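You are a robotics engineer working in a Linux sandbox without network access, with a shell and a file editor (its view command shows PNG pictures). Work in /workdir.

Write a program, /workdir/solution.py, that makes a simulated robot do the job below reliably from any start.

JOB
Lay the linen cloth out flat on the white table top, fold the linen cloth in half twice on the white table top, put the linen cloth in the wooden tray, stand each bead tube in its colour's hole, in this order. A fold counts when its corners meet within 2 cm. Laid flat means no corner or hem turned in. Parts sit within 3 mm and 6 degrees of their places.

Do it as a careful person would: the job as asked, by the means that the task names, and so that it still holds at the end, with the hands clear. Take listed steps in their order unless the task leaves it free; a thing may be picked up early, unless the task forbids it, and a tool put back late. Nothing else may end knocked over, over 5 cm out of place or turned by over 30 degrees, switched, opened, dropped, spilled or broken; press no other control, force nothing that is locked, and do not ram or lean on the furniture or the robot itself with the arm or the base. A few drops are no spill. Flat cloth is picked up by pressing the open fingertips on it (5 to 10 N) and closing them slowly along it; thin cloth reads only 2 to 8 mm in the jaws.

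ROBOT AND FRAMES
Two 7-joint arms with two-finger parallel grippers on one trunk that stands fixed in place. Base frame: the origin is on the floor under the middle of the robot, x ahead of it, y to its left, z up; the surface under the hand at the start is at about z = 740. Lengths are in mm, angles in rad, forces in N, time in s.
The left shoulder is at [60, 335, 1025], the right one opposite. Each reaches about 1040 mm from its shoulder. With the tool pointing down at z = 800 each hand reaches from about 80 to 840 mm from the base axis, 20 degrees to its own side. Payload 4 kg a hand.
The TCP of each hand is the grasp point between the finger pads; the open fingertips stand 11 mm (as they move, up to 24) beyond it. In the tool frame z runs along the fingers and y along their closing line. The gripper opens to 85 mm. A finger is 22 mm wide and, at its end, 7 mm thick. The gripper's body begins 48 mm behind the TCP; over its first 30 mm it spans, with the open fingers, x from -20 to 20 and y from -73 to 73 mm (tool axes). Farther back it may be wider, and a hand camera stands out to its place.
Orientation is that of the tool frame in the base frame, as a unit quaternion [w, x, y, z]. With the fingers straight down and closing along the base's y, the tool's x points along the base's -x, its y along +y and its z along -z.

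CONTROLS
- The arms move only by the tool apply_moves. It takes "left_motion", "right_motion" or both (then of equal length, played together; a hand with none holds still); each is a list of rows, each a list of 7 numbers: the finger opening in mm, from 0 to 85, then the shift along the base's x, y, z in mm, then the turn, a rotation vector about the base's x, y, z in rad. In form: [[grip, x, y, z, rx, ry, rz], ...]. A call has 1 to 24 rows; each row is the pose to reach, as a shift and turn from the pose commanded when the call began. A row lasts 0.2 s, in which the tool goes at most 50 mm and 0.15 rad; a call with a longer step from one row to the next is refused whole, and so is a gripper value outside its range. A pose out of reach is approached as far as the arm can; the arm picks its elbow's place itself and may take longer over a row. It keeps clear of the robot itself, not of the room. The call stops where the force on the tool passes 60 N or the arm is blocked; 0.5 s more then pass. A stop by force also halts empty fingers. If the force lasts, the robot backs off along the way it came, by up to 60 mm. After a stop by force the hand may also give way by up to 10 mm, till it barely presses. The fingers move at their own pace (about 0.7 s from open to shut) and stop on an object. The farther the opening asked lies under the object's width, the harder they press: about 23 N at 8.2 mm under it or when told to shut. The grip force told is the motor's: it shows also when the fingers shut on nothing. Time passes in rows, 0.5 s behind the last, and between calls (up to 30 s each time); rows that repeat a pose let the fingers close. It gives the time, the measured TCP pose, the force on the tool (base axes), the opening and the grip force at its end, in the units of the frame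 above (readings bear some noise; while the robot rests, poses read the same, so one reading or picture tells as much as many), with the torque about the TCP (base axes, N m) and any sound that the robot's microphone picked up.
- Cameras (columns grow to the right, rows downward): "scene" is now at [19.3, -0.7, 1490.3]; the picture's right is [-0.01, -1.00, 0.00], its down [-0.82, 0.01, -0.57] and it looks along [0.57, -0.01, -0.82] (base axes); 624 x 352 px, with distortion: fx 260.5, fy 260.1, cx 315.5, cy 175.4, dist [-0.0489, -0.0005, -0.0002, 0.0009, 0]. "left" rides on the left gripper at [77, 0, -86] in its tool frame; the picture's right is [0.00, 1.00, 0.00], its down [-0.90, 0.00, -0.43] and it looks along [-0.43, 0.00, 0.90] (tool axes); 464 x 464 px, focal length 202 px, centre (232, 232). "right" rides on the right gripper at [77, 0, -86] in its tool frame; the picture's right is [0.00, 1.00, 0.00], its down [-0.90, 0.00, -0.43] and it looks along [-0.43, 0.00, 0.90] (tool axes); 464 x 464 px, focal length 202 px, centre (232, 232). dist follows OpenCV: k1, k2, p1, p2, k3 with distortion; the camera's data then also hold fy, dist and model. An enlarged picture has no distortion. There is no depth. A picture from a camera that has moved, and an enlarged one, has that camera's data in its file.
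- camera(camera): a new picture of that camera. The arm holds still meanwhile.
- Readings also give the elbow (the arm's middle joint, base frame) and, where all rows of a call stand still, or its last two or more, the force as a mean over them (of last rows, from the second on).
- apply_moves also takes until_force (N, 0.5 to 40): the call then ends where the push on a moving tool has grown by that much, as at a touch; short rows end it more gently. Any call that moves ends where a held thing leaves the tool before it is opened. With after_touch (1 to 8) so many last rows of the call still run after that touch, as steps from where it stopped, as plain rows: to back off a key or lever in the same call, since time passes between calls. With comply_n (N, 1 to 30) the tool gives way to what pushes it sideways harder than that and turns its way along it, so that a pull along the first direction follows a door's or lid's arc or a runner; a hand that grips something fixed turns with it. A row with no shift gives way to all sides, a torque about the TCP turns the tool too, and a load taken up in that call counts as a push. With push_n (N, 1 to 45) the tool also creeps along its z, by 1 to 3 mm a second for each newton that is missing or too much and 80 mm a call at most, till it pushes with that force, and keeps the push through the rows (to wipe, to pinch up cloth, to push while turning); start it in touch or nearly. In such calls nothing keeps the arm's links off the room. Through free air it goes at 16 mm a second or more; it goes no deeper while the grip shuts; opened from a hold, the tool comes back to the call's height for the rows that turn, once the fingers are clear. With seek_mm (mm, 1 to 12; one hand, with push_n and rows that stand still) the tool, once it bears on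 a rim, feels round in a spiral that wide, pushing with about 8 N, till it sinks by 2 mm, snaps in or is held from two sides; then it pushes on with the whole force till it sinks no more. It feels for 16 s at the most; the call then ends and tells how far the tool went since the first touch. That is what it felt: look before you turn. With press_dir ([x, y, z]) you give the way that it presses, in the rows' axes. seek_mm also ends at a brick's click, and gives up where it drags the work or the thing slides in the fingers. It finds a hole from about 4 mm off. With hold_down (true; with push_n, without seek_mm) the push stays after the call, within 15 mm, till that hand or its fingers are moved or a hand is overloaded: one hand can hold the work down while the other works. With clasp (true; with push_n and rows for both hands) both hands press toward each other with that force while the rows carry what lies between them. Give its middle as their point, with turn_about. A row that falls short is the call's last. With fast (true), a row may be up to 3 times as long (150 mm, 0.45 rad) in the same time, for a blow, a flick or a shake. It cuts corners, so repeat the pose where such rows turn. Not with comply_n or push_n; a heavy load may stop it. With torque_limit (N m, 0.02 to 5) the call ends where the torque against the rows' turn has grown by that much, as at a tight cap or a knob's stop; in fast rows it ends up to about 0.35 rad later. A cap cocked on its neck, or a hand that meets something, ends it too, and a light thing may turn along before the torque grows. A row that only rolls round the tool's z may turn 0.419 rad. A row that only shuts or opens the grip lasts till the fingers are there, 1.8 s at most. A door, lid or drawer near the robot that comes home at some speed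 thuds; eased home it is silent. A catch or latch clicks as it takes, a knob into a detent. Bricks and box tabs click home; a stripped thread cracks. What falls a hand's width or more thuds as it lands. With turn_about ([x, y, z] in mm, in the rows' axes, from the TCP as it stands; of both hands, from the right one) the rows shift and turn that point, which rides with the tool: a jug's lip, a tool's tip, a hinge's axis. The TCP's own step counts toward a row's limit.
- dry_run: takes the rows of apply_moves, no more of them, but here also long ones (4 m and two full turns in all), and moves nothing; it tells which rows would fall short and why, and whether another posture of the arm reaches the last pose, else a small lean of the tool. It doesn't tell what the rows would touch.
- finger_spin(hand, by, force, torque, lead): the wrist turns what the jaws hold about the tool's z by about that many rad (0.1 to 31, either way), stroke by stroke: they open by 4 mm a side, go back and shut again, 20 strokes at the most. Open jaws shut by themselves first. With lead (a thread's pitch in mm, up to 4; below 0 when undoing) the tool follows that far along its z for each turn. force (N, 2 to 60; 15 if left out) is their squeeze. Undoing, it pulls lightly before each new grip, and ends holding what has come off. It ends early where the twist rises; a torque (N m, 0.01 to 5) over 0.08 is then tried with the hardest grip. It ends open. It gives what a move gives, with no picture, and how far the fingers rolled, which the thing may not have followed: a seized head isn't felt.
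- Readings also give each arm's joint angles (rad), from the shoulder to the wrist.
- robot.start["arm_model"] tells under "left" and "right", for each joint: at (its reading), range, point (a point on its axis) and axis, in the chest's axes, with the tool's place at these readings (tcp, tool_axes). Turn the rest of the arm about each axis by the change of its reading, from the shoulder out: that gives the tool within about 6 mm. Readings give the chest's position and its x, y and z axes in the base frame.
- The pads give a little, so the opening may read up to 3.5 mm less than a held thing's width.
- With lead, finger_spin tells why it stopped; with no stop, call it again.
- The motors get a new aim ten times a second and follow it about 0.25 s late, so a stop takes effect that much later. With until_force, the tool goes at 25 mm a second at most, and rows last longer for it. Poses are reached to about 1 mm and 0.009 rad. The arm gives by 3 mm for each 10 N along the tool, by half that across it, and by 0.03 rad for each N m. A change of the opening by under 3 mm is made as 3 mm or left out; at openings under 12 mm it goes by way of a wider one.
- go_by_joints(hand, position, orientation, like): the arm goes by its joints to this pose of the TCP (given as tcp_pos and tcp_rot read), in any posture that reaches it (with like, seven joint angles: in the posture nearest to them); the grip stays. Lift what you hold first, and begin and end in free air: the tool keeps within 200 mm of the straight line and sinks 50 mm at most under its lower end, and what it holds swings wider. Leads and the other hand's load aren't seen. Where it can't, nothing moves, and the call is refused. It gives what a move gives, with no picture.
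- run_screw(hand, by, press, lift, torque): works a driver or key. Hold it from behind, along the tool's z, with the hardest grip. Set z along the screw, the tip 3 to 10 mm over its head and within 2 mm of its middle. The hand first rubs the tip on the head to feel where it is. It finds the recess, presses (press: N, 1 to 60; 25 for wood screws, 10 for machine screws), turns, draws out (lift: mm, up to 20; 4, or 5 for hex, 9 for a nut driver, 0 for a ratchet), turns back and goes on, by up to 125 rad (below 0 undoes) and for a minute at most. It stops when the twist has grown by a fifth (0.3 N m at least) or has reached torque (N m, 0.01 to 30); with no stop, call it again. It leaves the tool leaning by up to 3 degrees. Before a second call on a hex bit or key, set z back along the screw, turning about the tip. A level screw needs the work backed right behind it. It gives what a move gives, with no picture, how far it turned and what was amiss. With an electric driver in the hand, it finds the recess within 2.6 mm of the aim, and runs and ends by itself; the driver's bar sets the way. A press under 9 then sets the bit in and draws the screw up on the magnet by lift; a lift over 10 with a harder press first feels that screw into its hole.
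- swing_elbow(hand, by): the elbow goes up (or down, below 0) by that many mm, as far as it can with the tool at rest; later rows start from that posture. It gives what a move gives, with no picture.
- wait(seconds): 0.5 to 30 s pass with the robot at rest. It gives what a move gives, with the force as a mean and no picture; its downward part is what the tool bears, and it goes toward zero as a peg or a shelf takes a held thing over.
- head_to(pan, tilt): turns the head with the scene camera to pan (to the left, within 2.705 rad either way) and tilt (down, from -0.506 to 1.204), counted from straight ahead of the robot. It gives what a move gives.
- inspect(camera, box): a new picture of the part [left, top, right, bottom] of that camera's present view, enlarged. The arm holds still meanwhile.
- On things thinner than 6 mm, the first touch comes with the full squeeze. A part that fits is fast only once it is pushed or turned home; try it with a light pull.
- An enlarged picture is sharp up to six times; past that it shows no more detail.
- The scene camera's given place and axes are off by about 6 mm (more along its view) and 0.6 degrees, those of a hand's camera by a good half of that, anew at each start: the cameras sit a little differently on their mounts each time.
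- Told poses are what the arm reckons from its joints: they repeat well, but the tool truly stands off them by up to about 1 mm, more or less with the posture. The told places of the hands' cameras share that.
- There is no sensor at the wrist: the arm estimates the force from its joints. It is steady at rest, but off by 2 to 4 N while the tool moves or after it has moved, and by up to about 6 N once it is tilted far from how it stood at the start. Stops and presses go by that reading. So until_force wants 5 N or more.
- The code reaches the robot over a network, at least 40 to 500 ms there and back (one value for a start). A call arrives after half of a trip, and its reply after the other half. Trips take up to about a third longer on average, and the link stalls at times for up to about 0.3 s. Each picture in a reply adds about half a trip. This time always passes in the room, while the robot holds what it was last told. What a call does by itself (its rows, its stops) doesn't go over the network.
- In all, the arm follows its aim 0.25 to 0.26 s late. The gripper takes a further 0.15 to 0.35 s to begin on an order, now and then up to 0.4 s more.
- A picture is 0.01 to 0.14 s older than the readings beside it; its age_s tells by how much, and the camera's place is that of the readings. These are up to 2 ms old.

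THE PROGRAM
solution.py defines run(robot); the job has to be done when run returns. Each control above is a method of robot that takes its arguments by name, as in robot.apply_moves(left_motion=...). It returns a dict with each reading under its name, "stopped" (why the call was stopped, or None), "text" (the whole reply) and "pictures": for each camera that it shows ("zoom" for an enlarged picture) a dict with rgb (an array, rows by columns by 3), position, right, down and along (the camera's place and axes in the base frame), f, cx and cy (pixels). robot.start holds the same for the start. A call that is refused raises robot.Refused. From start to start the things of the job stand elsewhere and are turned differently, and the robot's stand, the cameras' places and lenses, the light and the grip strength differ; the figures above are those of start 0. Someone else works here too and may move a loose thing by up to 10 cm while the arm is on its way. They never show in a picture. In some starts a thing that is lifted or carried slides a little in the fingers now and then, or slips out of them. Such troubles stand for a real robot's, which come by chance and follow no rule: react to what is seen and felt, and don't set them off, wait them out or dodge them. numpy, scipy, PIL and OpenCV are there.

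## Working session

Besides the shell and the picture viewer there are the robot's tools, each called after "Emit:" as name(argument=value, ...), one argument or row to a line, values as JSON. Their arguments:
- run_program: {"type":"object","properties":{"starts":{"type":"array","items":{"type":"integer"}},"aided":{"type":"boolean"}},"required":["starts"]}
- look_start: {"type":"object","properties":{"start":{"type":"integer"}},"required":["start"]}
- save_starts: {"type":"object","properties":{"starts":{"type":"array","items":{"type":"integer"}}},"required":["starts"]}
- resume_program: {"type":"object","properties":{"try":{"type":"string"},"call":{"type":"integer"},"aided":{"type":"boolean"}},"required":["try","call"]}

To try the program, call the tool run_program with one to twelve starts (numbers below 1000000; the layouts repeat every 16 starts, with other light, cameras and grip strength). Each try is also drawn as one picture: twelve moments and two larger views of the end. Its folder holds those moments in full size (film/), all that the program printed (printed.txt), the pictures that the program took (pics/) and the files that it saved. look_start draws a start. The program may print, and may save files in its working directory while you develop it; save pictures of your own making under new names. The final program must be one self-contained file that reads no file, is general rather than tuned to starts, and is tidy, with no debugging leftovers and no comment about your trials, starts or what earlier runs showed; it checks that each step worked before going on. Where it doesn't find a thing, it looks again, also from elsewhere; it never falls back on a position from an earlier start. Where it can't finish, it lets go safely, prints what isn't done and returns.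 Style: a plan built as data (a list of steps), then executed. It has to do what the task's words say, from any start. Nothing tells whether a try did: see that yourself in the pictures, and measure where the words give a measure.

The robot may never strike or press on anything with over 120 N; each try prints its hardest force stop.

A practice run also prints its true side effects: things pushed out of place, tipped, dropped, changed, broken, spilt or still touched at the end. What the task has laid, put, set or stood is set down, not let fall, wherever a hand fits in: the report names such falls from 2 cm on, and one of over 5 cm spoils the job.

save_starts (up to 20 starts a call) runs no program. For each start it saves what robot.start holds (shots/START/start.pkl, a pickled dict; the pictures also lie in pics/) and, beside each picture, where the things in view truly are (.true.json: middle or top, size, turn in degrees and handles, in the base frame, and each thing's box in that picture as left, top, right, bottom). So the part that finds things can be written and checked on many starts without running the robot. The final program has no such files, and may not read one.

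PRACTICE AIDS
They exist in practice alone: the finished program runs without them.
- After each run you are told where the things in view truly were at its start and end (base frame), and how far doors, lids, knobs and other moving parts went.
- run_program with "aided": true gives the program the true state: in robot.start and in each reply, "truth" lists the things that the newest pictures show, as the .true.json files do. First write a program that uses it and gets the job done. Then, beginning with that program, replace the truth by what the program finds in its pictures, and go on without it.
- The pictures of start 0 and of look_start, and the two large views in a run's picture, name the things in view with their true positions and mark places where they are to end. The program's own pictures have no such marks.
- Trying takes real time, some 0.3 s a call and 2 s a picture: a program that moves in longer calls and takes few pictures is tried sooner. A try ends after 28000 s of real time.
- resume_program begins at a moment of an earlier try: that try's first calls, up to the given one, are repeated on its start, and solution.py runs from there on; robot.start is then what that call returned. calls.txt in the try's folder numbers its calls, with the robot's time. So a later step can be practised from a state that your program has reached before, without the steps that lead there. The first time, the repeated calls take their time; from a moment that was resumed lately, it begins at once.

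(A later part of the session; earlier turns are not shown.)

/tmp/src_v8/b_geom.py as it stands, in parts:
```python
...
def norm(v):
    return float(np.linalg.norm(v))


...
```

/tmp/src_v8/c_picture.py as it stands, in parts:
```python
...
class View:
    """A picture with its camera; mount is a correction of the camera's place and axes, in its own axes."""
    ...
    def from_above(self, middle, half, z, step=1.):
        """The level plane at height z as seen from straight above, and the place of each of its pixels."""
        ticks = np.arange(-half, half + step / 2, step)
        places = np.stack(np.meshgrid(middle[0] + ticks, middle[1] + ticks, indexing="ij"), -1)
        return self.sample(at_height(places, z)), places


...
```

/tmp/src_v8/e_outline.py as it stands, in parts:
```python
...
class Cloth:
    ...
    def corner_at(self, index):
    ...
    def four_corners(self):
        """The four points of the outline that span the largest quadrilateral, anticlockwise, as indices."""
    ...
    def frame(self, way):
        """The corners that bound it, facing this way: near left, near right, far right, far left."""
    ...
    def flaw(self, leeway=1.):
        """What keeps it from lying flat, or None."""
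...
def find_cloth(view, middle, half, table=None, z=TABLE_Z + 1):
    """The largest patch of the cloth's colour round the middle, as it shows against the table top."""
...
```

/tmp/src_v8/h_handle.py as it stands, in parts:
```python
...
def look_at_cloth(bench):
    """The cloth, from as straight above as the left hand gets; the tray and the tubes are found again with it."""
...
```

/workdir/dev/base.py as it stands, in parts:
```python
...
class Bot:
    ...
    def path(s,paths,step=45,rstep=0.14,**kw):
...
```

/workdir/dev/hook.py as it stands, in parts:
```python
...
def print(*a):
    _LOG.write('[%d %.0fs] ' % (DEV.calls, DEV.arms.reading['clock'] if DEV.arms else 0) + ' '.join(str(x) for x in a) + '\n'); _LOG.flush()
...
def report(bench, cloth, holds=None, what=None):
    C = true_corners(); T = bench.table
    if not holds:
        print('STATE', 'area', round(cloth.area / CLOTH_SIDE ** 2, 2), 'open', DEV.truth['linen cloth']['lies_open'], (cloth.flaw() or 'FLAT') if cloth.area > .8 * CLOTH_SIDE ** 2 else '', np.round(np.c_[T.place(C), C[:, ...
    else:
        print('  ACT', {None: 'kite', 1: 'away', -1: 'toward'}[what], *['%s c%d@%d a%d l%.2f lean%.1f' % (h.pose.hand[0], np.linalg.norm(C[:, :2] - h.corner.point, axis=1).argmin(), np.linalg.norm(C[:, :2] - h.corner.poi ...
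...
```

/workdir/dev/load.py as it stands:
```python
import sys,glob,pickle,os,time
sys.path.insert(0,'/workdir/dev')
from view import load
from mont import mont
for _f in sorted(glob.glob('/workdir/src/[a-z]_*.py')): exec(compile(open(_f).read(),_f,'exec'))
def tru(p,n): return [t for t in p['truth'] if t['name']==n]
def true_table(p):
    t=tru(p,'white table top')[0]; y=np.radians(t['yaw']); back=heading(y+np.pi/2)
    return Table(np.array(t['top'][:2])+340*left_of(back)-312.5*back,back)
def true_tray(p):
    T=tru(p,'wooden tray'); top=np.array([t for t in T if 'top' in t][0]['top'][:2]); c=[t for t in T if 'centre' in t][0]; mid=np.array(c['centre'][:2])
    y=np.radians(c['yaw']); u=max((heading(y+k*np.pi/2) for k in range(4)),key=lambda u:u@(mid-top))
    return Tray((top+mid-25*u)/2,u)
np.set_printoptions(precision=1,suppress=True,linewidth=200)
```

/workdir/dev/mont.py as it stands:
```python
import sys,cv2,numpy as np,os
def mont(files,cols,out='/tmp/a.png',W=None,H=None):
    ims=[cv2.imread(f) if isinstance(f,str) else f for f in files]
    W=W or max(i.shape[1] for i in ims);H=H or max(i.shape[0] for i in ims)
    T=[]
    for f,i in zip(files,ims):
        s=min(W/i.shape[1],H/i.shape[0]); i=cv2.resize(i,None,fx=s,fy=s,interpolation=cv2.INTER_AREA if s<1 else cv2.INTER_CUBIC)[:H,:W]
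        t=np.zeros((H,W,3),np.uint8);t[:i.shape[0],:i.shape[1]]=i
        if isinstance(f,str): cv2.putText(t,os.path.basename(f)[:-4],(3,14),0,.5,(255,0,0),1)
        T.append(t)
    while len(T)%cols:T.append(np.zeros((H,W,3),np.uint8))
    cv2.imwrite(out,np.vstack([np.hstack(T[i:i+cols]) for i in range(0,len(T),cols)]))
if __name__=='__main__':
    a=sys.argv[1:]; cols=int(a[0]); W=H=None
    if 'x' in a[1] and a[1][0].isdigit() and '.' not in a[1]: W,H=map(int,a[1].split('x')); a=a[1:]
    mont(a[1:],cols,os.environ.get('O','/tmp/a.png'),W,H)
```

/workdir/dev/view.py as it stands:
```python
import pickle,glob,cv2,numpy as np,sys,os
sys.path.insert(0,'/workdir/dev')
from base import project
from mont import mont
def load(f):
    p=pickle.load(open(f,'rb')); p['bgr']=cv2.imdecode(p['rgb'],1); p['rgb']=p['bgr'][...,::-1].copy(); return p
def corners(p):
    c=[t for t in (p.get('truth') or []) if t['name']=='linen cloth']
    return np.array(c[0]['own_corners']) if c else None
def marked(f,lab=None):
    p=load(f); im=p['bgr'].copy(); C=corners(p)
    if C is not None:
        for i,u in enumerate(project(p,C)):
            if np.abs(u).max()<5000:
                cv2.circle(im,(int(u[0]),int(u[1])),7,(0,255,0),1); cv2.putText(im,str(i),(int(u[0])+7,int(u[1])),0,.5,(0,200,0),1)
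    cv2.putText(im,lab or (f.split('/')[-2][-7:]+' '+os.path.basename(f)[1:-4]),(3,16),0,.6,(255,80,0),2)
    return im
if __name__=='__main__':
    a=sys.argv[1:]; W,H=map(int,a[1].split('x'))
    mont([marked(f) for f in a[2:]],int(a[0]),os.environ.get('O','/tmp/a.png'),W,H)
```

View /tmp/a.png

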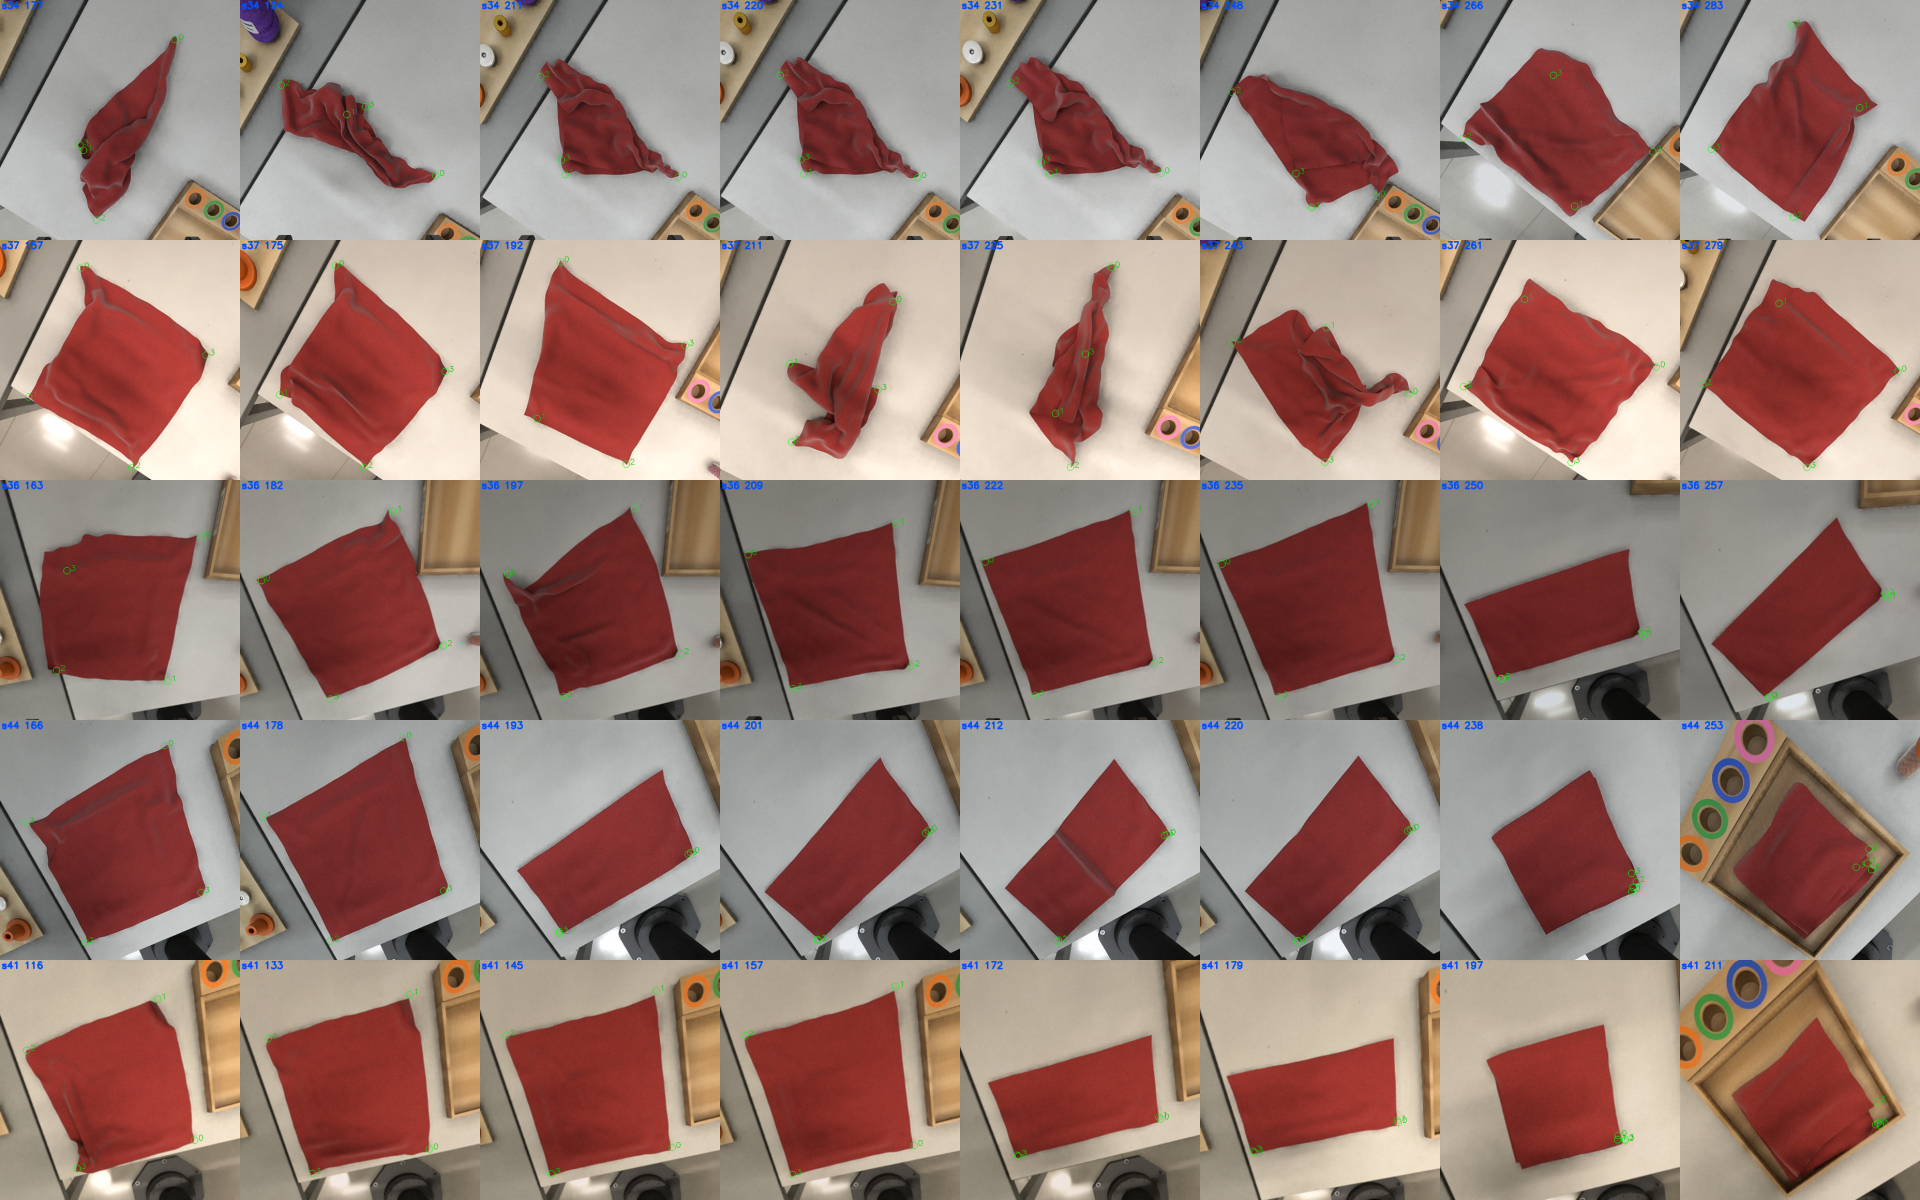

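```bash
cd /workdir; cat > /tmp/t17.py <<'E'
import sys; sys.path.insert(0,'/workdir/dev')
from load import *
from view import corners
rows=[]; ims=[]
for f in sorted(glob.glob('/workdir/runs/0[3-6]*/d*look_at_cloth.pkl')):
    p=load(f); C=corners(p)
    if C is None or p['camera']!='left': continue
    t=tru(p,'linen cloth')[0]
    if t['lies_open']<.9: continue
    v=View(p,p['camera'],p['mount']); c=find_cloth(v,C[:,:2].mean(0),300)
    if c is None or c.flaw(1.15): continue
    cs=[c.corner_at(i) for i in c.four_corners()]; F=c.frame(np.array([1.,0]))
    for k in cs:
        i=np.linalg.norm(C[:,:2]-k.point,axis=1).argmin(); j=np.linalg.norm(F-k.point,axis=1).argmin()
        dia=max(norm(k.point-o.point) for o in cs); sides=sorted(norm(k.point-o.point) for o in cs)[1:3]
        rows.append((norm(C[i,:2]-k.point),f[14:-18],round(k.blunt,1),round(k.angle),round(k.chance,2),round(C[i,2]-740),round(dia),np.round(sides).tolist(),c.flaw(1),c.flaw(.7),round(c.share,3),v,k.point,C[i]))
rows.sort(key=lambda r:-r[0]); print(len(rows))
for r in rows[:16]:
    print('%.1f'%r[0],*r[1:11])
    im,pl=r[11].from_above(r[12],35,741,.3); im=np.clip(im[...,::-1]*200,0,255).astype(np.uint8).copy(); u=(r[13][:2]-r[12]+35)/.3
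    cv2.circle(im,(int(u[1]),int(u[0])),3,(0,255,0),-1); cv2.putText(im,r[1],(2,14),0,.45,(255,0,0),1); ims.append(im)
mont(ims,8,'/tmp/a.png',230,230)
A=np.array([(r[0],r[2],r[4],r[6]) for r in rows]); print(np.percentile(A,[1,5,25,50,75,95,99],axis=0).round(2).tolist())
E
python3 /tmp/t17.py
```

```text
220
8.6 062_start41/d145 1.2 88 0.97 20 384 [270.0, 274.0] None None 0.958
7.7 044_start30/d122 4.3 77 0.85 16 381 [266.0, 267.0] None it is not spread out 0.944
7.7 062_start41/d157 1.5 88 0.98 17 387 [271.0, 275.0] None None 0.965
7.6 062_start36/d222 3.7 108 0.11 18 381 [265.0, 270.0] None None 0.958
7.5 044_start16/d146 4.4 76 0.65 19 383 [267.0, 269.0] it is not spread out it is not spread out 0.94
7.3 042_start8/d098 1.8 86 0.95 18 372 [264.0, 264.0] it is not spread out it is not spread out 0.93
7.0 043_start8/d100 0.6 89 0.99 18 382 [264.0, 266.0] None it is not spread out 0.955
6.9 062_start36/d235 4.4 102 0.17 17 383 [269.0, 270.0] None None 0.969
6.6 043_start2/d145 2.4 82 0.94 18 383 [270.0, 271.0] None it is not spread out 0.953
5.6 040_start0/d071 2.4 84 0.95 10 376 [267.0, 270.0] None it is not spread out 0.935
5.6 040_start9/d056 0.6 85 0.98 9 377 [269.0, 273.0] it is not spread out it is not spread out 0.967
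5.3 044_start30/d138 2.4 80 0.93 15 384 [269.0, 269.0] None it is not spread out 0.952
5.0 040_start0/d071 1.4 89 0.99 8 385 [270.0, 272.0] None it is not spread out 0.935
4.9 043_start4/d109 1.3 88 0.98 18 377 [261.0, 270.0] None it is not spread out 0.964
4.7 062_start36/d222 1.1 87 0.96 1 381 [268.0, 270.0] None None 0.958
4.6 044_start22/d174 2.8 87 0.56 1 377 [264.0, 272.0] None None 0.966
[[0.18, 0.12, 0.17, 367.0], [0.49, 0.4, 0.66, 371.0], [1.36, 0.9, 0.93, 377.0], [2.05, 1.55, 0.96, 381.0], [2.98, 2.3, 0.98, 383.0], [5.28, 3.81, 0.99, 387.0], [7.65, 4.58, 0.99, 389.0]]
```

View /tmp/a.png

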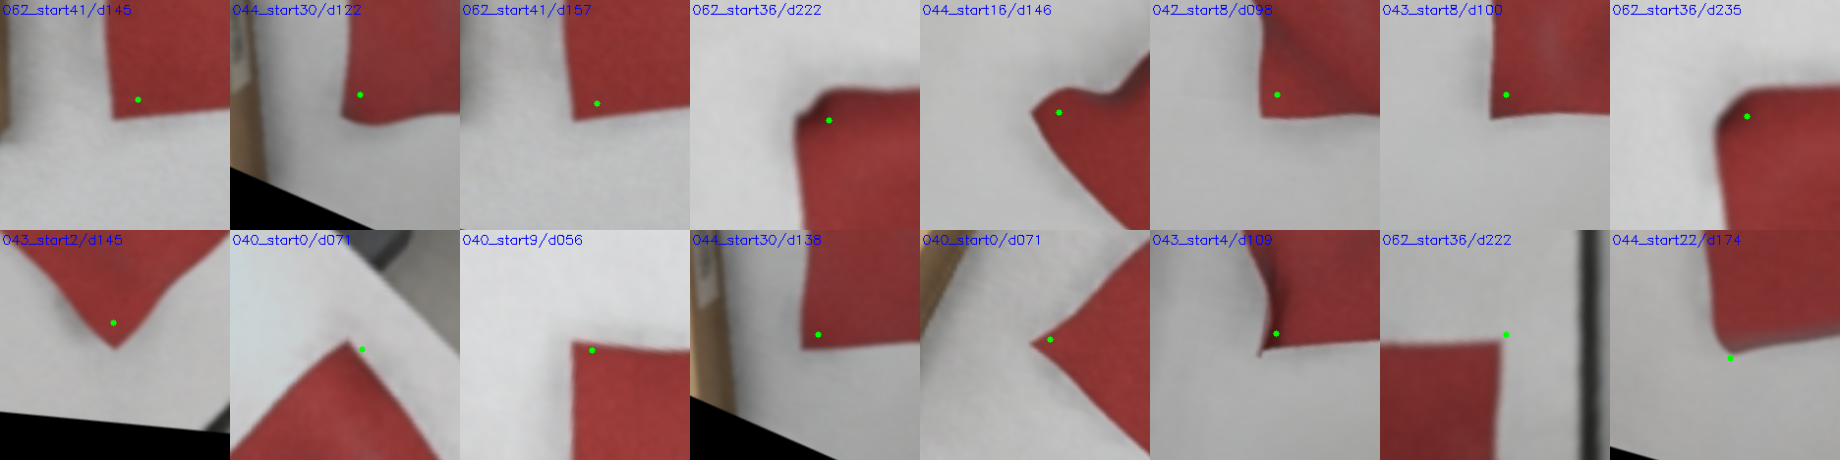

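```bash
cd /workdir && wc -l src/*.py && cat src/a_head.py src/b_geom.py src/l_plan.py
```

```text
   63 src/a_head.py
  140 src/b_geom.py
   94 src/c_picture.py
  118 src/d_things.py
  145 src/e_outline.py
  255 src/f_arms.py
  151 src/g_bench.py
  161 src/h_handle.py
  251 src/i_flat.py
  290 src/j_folds.py
  164 src/k_tubes.py
   65 src/l_plan.py
 1897 total
"""Lay a cloth flat, fold it twice, put it in the tray, and stand the bead tubes in their holes.

Lengths are in mm and angles in rad, in the robot's base frame. The file goes from geometry over
pictures and arm moves to the skills of the job; PLAN, at the end, lists the steps that run() executes.
"""
import heapq
from collections import Counter
from dataclasses import dataclass, replace
from functools import partial
from itertools import islice, permutations
from typing import Callable

import cv2
import numpy as np
from scipy.ndimage import gaussian_filter1d, maximum_filter1d
from scipy.optimize import least_squares
from scipy.spatial.transform import Rotation
from scipy.special import expit

# The robot.
HANDS = ("left", "right")
SIDE = {"left": 1, "right": -1}
SHOULDER = {"left": np.array([60., 335., 1025.]), "right": np.array([60., -335., 1025.])}
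TIP_BEYOND_TCP = 24.
WRIST_BEHIND_TIP = 333.5
LEAST_REACH, EASY_REACH, FULL_REACH = 260., 680., 710.       # from shoulder to wrist
CAMERA_ON_TOOL = np.array([77., 0., -86.])
CAMERA_AXES = np.array([[0., 1., 0.], [-.9027, 0., -.4302], [-.4302, 0., .9027]]).T
HAND_CAMERA = {"f": 202., "cx": 232., "cy": 232.}
HAND_MOUNT_DOUBT = np.array([2.5, 2.5, 5., .005, .005, .005])      # how far a camera's told place and axes may be off
HEAD_MOUNT_DOUBT = np.array([5., 5., 9., .009, .009, .009])
ELBOW_UP = [-.6, .3, -.6, 1.9, .2, .9, 0.]

# The things of the job.
TABLE_Z = 740.
TABLE_SIZE = (680., 625.)
CLOTH_SIDE = 276.
TRAY_SIZE = (234., 184.)
TRAY_INNER = 174.
TRAY_FLOOR_Z, RACK_Z = 745., 768.
HOLE_PITCH, HOLES_FROM_TRAY = 46., 117.
RING_RADII = (14.3, 20.3)
CAP_RADIUS, TUBE_HEIGHT = 12., 56.
CAP_Z = TABLE_Z + TUBE_HEIGHT
HOLE_FLOOR_Z = 746.
HUES = {"orange": 23., "green": 127., "blue": 227., "pink": 328.}
WOOD_HUE = 32.
NEIGHBOUR_GAP = 55.                       # things on the table to the left stand this far off
NEIGHBOUR_TOP = (90, 110, 290), (TABLE_Z, 805, 930)     # and, at these depths, this high


class Trouble(Exception):
    """A step did not come out as it should."""


class Slip(Trouble):
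    """What a hand held has left its fingers."""


class Spoiled(Trouble):
    """The cloth no longer lies as the steps so far should have left it."""


# ---------------------------------------------------------------- geometry

def norm(v):
    return float(np.linalg.norm(v))


def unit(v):
    return np.asarray(v, float) / max(norm(v), 1e-9)


def heading(angle):
    return np.array([np.cos(angle), np.sin(angle)])


def bearing(v):
    return float(np.arctan2(v[1], v[0]))


def left_of(v):
    return np.array([-v[1], v[0]])


def turned(v, angle):
    return np.cos(angle) * v + np.sin(angle) * np.stack([-v[..., 1], v[..., 0]], -1)


def cross(a, b):
    return a[..., 0] * b[..., 1] - a[..., 1] * b[..., 0]


def wrap(angle):
    return (angle + np.pi) % (2 * np.pi) - np.pi


def angle_between(u, v):
    """In degrees."""
    return float(np.degrees(np.arccos(np.clip(unit(u) @ unit(v), -1, 1))))


def at_height(p, z):
    p = np.asarray(p, float)[..., :2]
    return np.concatenate([p, np.full(p.shape[:-1] + (1,), float(z))], -1)


def turn(vector):
    return Rotation.from_rotvec(vector).as_matrix()


def turn_between(start, end):
    return Rotation.from_matrix(end @ start.T).as_rotvec()


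def fit_line(points):
    """A point and the direction of the line through the points; strays count little."""
    weights = np.ones(len(points))
    for _ in range(6):
        middle = weights @ points / weights.sum()
        direction = np.linalg.svd((points - middle) * np.sqrt(weights)[:, None], full_matrices=False)[2][0]
        weights = 1 / (1 + (cross(points - middle, direction) / 1.5) ** 2) ** 2
    return middle, direction * np.sign(direction @ (points[-1] - points[0]))


def meeting(line_a, line_b):
    (p, u), (q, v) = line_a, line_b
    return p + u * cross(q - p, v) / (cross(u, v) or 1e-9)


def fit_circle(points, guess, radius):
    """Middle and radius of the circle through the points, and the share of them that lie on it."""
    def misses(x):
        return np.linalg.norm(points - x[:2], axis=1) - x[2]
    fit = least_squares(misses, [*guess, radius], loss="cauchy", f_scale=.25)
    return fit.x[:2], fit.x[2], float(np.mean(np.abs(misses(fit.x)) < .6))


def polygon_area(points):
    return abs(cross(points, np.roll(points, -1, 0)).sum()) / 2


@dataclass
class Table:
    """The white top, by its near left corner and the ways to the right and to the back."""
    corner: np.ndarray
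    back: np.ndarray

    @property
    def right(self):
        return -left_of(self.back)

    @property
    def middle(self):
        return self.point(TABLE_SIZE[0] / 2, TABLE_SIZE[1] / 2)

    def point(self, across, depth):
        return self.corner + across * self.right + depth * self.back

    def place(self, p):
        d = np.asarray(p)[..., :2] - self.corner
        return np.stack([d @ self.right, d @ self.back], -1)

    def holds(self, p, margin=0.):
        place = self.place(p)
        return np.all((place > margin) & (place < np.array(TABLE_SIZE) - margin), -1)

    def outline(self):
        return np.array([self.point(a * TABLE_SIZE[0], b * TABLE_SIZE[1]) for a in (0, 1) for b in (0, 1)])


@dataclass
class Tray:
    """The tray, by the middle of its well and the way from there to its rack."""
    middle: np.ndarray
    to_rack: np.ndarray

    @property
    def rack(self):
        return self.middle + HOLES_FROM_TRAY * self.to_rack

    def hole(self, colour):
        return self.rack - rank_of(colour) * HOLE_PITCH * left_of(self.to_rack)

    def place(self, p):
        d = np.asarray(p)[..., :2] - self.middle
        return np.stack([d @ self.to_rack, d @ left_of(self.to_rack)], -1)

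    def distance(self, p):
        """How far points lie outside the tray's footprint; below zero inside."""
        over = np.abs(self.place(p) - [(TRAY_SIZE[0] - TRAY_SIZE[1]) / 2, 0]) - np.array(TRAY_SIZE) / 2
        return np.linalg.norm(np.maximum(over, 0), axis=-1) + np.minimum(over.max(-1), 0)

    def inside(self, p):
        """How far points lie inside the well's walls; below zero outside."""
        return TRAY_INNER / 2 - np.abs(self.place(p)).max(-1)


def rank_of(colour):
    """The place of a colour's hole in the rack's row, in pitches from its middle."""
    return list(HUES).index(colour) - 1.5


# ---------------------------------------------------------------- the plan

def take_hands_clear(bench):
    for hand in sorted(HANDS, key=lambda hand: -bench.arms.pose(hand).tip[2]):
        try:
            bench.arms.park(hand)
        except Trouble:
            bench.arms.reset(hand)


def recover(bench):
    """Set down what the hands hold and take them clear of the work."""
    arms = bench.arms
    bench.cloth = None
    holds_tube = arms.opening[TUBE_HAND] == TUBE_GRIP and arms.gap(TUBE_HAND) > 16
    for action in (set_tube_down if holds_tube else set_cloth_down, take_hands_clear):
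        for _ in range(2):
            try:
                action(bench)
                break
            except Trouble as trouble:
                print(f"While letting go: {trouble}.")


@dataclass
class Step:
    name: str
    action: Callable
    tries: int = 4


LAY_FLAT = Step("lay the cloth flat", lay_flat, 2)
PLAN = [
    Step("find the white table top", find_the_table, 2),
    Step("calibrate the right hand's camera", partial(calibrate_hand_camera, hand="right")),
    Step("calibrate the head's camera", calibrate_head_camera),
    Step("calibrate the left hand's camera", partial(calibrate_hand_camera, hand="left")),
    Step("measure the table", measure_table),
    LAY_FLAT,
    Step("fold the cloth in half", fold_in_half, 8),
    Step("fold the cloth in half again", fold_in_half_again, 8),
    Step("put the cloth in the tray", put_in_tray),
    *(Step(f"stand the {colour} tube in its hole", partial(stand_tube, colour=colour), 5) for colour in HUES),
    Step("take the hands clear", take_hands_clear),
]


def run(robot):
    bench, index = Bench(robot), 0
    while index < len(PLAN):
        step = PLAN[index]
        try:
            print("STEP", step.name)  #D
            step.action(bench)
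            index += 1
        except Trouble as trouble:
            print(f"Could not {step.name}: {trouble}.")
            recover(bench)
            bench.setbacks[step.name] += 1
            if bench.setbacks[step.name] >= step.tries:
                print("Not done: " + "; ".join(later.name for later in PLAN[index:-1]) + ".")
                return
            if isinstance(trouble, Spoiled):
                index = PLAN.index(LAY_FLAT)
    print("All steps are done.")
```

```bash
cd /workdir && cat src/i_flat.py
```

```text
# ---------------------------------------------------------------- laying the cloth flat

CORNER_DEPTH, CORNER_OPENING = 34., 46.
HEM_SPAN = CLOTH_SIDE - 68.
AWAY, TOWARD = 1, -1
HEM_LAY = {AWAY: ((-45, 290), (-45, 140), (25, 90), (130, 55), (290, 34)),       # depth and height of the hands
           TOWARD: ((390, 285), (320, 245), (195, 135), (110, 60), (40, 34))}
LANDING = 20.           # the hands come down backward by this much, so that the corners' tips trail outward
FLAT_ROUNDS = 22


@dataclass
class Hold:
    """A corner of the outline, the pose that pinches it, and the hand's yaw when the corner is laid down."""
    corner: Corner
    pose: Pose
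    final_yaw: float


def pinch_place(table, corner):
    """Where to pinch a corner: a little way in, or farther if it hangs over the table's edge."""
    depth = np.clip(17 / np.sin(np.radians(corner.angle / 2) + .01), CORNER_DEPTH - min(corner.blunt, 8), 60)
    places = (corner.point + (depth + more) * corner.inward for more in range(0, 61, 10))
    return next((p for p in places if table.holds(p, 14)), None)


def hold_options(bench, hand, corner, final_place, final_inward):
    options = []
    p = pinch_place(bench.table, corner)
    for cost, pose in () if p is None else pinch_options(bench, hand, p, bearing(corner.inward), CORNER_OPENING):
        final = upright(hand, final_place, TABLE_Z + 10, pose.yaw + bearing(final_inward) - bearing(corner.inward)).within()
        if abs(final.twist) < 2.4 and bench.has_room(final, CORNER_OPENING):
            options.append((cost + .1 * abs(final.twist - pose.twist), Hold(corner, pose, final.yaw)))
    return options[:16:2]


def peering(pose):
    """The pose from which the hand's camera sees the place of this pinch."""
    return replace(pose, tip=pose.tip - pose.axes @ [12, 0, 100])


def lay_place(bench, depth, across=0.):
    return bench.table.point(bench.lane() + across, depth)


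@dataclass
class Notes:
    """Where the last lay let go of the cloth, and where pinches have failed since."""
    laid: tuple = ()
    missed: tuple = ()

    def weight(self, corners, repeat):
        """How much corners are worth trying; those that were laid last count by the given share."""
        misses = sum(norm(corner.point - p) < 30 for corner in corners for p in self.missed)
        again = all(any(norm(corner.point - p) < 55 for p in self.laid) for corner in corners)
        return .45 ** misses * (repeat if again else 1)


def hem_hands(bench, holds, depth, height, span):
    return [upright(hand, lay_place(bench, depth, -SIDE[hand] * span / 2), TABLE_Z + height, hold.final_yaw).within(700)
            for hand, hold in zip(HANDS, holds)]


def hem_lift(bench, holds, poses, way):
    """The stations that take a pinched hem up, slack, to where its lay begins."""
    left, right = poses
    span, middle, along = norm(left.tip - right.tip), (left.tip + right.tip)[:2] / 2, unit((left.tip - right.tip)[:2])
    slack = max(min(span, HEM_SPAN) - 30, min(span, 150))
    return [[pose.at(middle + SIDE[pose.hand] * along * min(span, slack + 15) / 2, TABLE_Z + 210).within() for pose in poses],
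            hem_hands(bench, holds, *HEM_LAY[way][0], max(slack, 150))]


def hem_holds(bench, corners, way):
    """The ways in which the left and the right hand can take these corners, with their costs, the best first."""
    table, depth = bench.table, HEM_LAY[way][-1][0]
    lefts, rights = (hold_options(bench, hand, corner, lay_place(bench, depth, -SIDE[hand] * HEM_SPAN / 2),
                                  SIDE[hand] * table.right - way * table.back) for hand, corner in zip(HANDS, corners))
    options = sorted(((a + b, [left, right]) for a, left in lefts for b, right in rights), key=lambda option: option[0])
    return list(islice((option for option in options if clearance(option[1][0].pose, option[1][1].pose, 60) > 25), 0, 13, 6))


def choose_pair(bench, cloth, notes):
    """The two corners that most likely end a hem and that the hands can take, with the way to lay them.

    On a heap any two outlying corners help. On an open cloth only sure ones do: a pinch would set a fold there for good.
    """
    arms, choices, heaped = bench.arms, [], cloth.share < OPEN_SHARE
    pairs = [(cloth.hem_chance(*pair), *pair) for pair in permutations(cloth.corners, 2) if 130 < norm(pair[1].point - pair[0].point) < 335]
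    for chance, first, second in sorted((pair for pair in pairs if pair[0] > 0), key=lambda pair: -pair[0])[:12]:
        hem = second.point - first.point
        gain = (chance + heaped * .08 * min(norm(hem) / 260, 1) ** 2) * notes.weight((first, second), .4 if heaped else .75)
        for way, corners, ease in ((AWAY, (second, first), 1.), (TOWARD, (first, second), .7)):
            swing = abs(wrap(bearing(way * bench.table.back) - bearing(-left_of(hem))))
            for cost, holds in hem_holds(bench, corners, way) if swing < 2.15 else ():
                choices.append((gain * ease * np.exp(-.06 * (swing + cost)) - (not heaped) * (1 - chance), chance, holds, way))
    for value, chance, holds, way in sorted(choices, key=lambda choice: -choice[0])[:12]:
        poses = [hold.pose for hold in holds]
        if (heaped or chance > .3) and arms.could_move(*arms.way_to([*map(peering, poses)]), [*map(skim, poses)], *hem_lift(bench, holds, poses, way)):
            print("  choice %.2f %.2f" % (value, chance), "best", np.round(sorted(pair[0] for pair in pairs)[-3:], 2).tolist())  #D
            return holds, way
    return None


def choose_corner(bench, cloth, notes):
    """The corner that is most likely one of the cloth's own and that a hand can take."""
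    options = []
    for corner in cloth.corners + [cloth.corner_at(index) for index in cloth.four_corners()]:
        gain = (corner.chance + .1) * notes.weight([corner], .7)
        for hand in HANDS:
            options += [(gain * np.exp(-.15 * cost - .1 * (hand == "right")), hold) for cost, hold
                        in hold_options(bench, hand, corner, lay_place(bench, CORNER_LAY[-1][0]), -bench.table.back)]
    return max(options, key=lambda option: option[0], default=(0, None))[1]


def take_corners(bench, holds):
    """Look at each corner closely and pinch it."""
    arms, poses = bench.arms, []
    if len(holds) == 1:
        arms.park(other_hand(holds[0].pose.hand))
    arms.travel(*(peering(hold.pose) for hold in holds), opening=60)
    for hold in holds:
        pose, corner = hold.pose, hold.corner
        near = find_cloth(arms.close_view(pose.hand, around(corner.point, TABLE_Z, 90)), corner.point, 110)
        again = min(near.corners, key=lambda other: norm(other.point - corner.point), default=None) if near else None
        p = pinch_place(bench.table, again) if again and norm(again.point - corner.point) < 25 else None
        if p is not None and bench.has_room(pose.at(p), CORNER_OPENING, 4.):
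            pose = pose.at(p)
        if near is None or near.depth_of(pose.tip) < -6:
            raise Slip("the corner is not where it was")
        poses.append(pose)
    if not pinch(bench, poses, CORNER_OPENING, 10):
        raise Slip("the pinch came up empty")


def lay_by_hem(bench, holds, way):
    """Hang the cloth from both hands with the hem between them taut, and lay it down along the lane."""
    arms, hands_at = bench.arms, partial(hem_hands, bench, holds)
    arms.move(*hem_lift(bench, holds, [arms.pose(hand) for hand in HANDS], way), step=40)
    arms.move(hands_at(*HEM_LAY[way][0], HEM_SPAN), step=8, until_force=5)
    span = norm(arms.pose("left").tip - arms.pose("right").tip)
    print("span", round(span), [arms.gap(hand) for hand in HANDS])  #D
    arms.move(*(hands_at(depth, height, span) for depth, height in HEM_LAY[way][1:]), step=25)
    end = HEM_LAY[way][-1][0]
    landed = hands_at(end - way * LANDING, 0, span - 18)
    arms.move(hands_at(end, 22, span), [skim(pose, 4.) for pose in landed], step=14)
    press_open(arms, {pose.hand: outward_slide(bench, pose, way) for pose in landed}, CORNER_OPENING + 4)


def outward_slide(bench, pose, way):
    """The slide that draws a laid corner on and out, as far out as there is room."""
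    slides = [(LANDING + 6) * way * bench.table.back - out * SIDE[pose.hand] * bench.table.right for out in (20, 15, 10, 5, 0)]
    return next((slide for slide in slides if bench.has_room(pose.shifted(slide), CORNER_OPENING + 4, 3.)), slides[-1])


def shake_out(bench, cloth):
    """Pinch up a little of the top layer well inside the outline, and lay the cloth down anew from there."""
    options = []
    for p in cloth.middle + 22 * (np.mgrid[-5:6, -5:6].reshape(2, -1).T):
        depth = cloth.depth_of(p)
        if depth > 20 and bench.table.holds(p, 25):
            z = TRAY_FLOOR_Z + 4 if bench.tray.inside(p) > 0 else TABLE_Z + 1
            options += [(cost - min(depth, 40) / 20 - norm(p - cloth.middle) / 150, pose) for hand in HANDS
                        for cost, pose in pinch_options(bench, hand, p, outward(hand, p), 50, 0., z)]
    if not options:
        raise Trouble("no part of the cloth is in reach")
    pose = min(options, key=lambda option: option[0])[1]
    print("  ACT shake", pose.hand, bench.table.place(pose.tip))  #D
    bench.arms.park(other_hand(pose.hand))
    bench.arms.travel(hover(pose), opening=36)
    if pinch(bench, [pose], 36, 8) or pinch(bench, [pose], 50, 11):
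        lay_by_one_hand(bench, pose.hand)
    else:
        release(bench.arms, [hover(pose, 12)], 46)


def spread_once(bench, cloth, notes, hands):
    """One lay: by two corners, by one, or from inside, as far as they offer. Gives the notes for the next."""
    arms = bench.arms
    pair = choose_pair(bench, cloth, notes) if hands > 1 else None
    holds = pair[0] if pair else [choose_corner(bench, cloth, notes) if hands else None]
    try:
        if holds[0] is None:
            shake_out(bench, cloth)
            return Notes()
        report(bench, cloth, holds, pair and pair[1])  #D
        take_corners(bench, holds)
        if pair:
            lay_by_hem(bench, *pair)
        else:
            lay_by_one_hand(bench, holds[0].pose.hand, holds[0].final_yaw)
    except Trouble as trouble:
        print("TROUBLE", trouble)  #D
        missed = tuple(hold.corner.point for hold in holds if hold and not holds_cloth(arms, hold.pose.hand))
        recover(bench)
        return replace(notes, missed=notes.missed + missed)
    return Notes(tuple(arms.pose(hold.pose.hand).tip[:2] for hold in holds))


def square_for(bench, corners):
    """Where four corners belong: on the nearest square of the cloth's size that fits on the lane."""
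    places = bench.table.place(corners)
    middle = places.mean(0)
    spokes = np.arctan2(*(places - middle).T[::-1]) - np.pi / 4
    skew = np.angle(np.exp(4j * spokes).sum()) / 4
    spokes = np.round((spokes - skew) / (np.pi / 2)) * np.pi / 2 + np.pi / 4
    width = bench.free_width(middle[1] + 160)
    skew = np.clip(skew, *np.array([-1, 1]) * np.clip((width - 16) / CLOTH_SIDE - 1, 0, .15))
    half = CLOTH_SIDE / 2 * (np.cos(skew) + abs(np.sin(skew)))
    middle = np.maximum(np.minimum(middle, (width - half - 8, 215)), (half + 7, half + 12))
    return bench.table.point(*(middle + CLOTH_SIDE / np.sqrt(2) * heading(spokes + skew).T).T[..., None])


def smooth(bench, cloth):
    """Draw the corners of the open cloth out to their places, two opposite ones at a time. False if that is too far."""
    corners = [cloth.corner_at(index) for index in cloth.four_corners()]
    points = np.array([corner.point for corner in corners])
    square = square_for(bench, points)
    if np.linalg.norm(square - points, axis=1).max() > 75:
        return False
    starts = [corner.point + 26 * corner.inward for corner in corners]
    strokes = [(start, aim - 23 * unit(aim - square.mean(0)) - start) for start, aim in zip(starts, square)]
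    for k in np.argsort(np.linalg.norm(points[:2] - points[2:], axis=1)):
        stroke(bench, strokes[k], strokes[k + 2])
    return True


def lies_on_lane(bench, cloth):
    return np.all(bench.table.holds(cloth.outline, -3)) and bench.tray.distance(cloth.outline).min() > -3


def lay_flat(bench):
    notes, best, idle, smoothed = Notes(), 0., 0, 0.
    for _ in range(FLAT_ROUNDS):
        cloth = look_at_cloth(bench)
        if clear_lane(bench):
            cloth = look_at_cloth(bench)
        if cloth.flaw(1 if smoothed else .7) is None and lies_on_lane(bench, cloth) and first_ridge(bench, cloth):
            return
        if cloth.share > smoothed + .012 and cloth.is_open(248 if idle % 3 < 2 else 228) and smooth(bench, cloth):
            smoothed = cloth.share
            continue
        idle, best, smoothed = 0 if cloth.share > best + .05 else idle + 1, max(best, cloth.share), 0.
        patience = 3 if cloth.share < OPEN_SHARE else 7
        hands = 2 if idle < patience else 1 if bench.setbacks["fresh start"] % 3 < 2 else 0
        notes = spread_once(bench, cloth, notes, hands)
        if hands < 2:
            bench.setbacks["fresh start"] += 1
            best = 0.
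    raise Trouble("the cloth does not lie flat")
```

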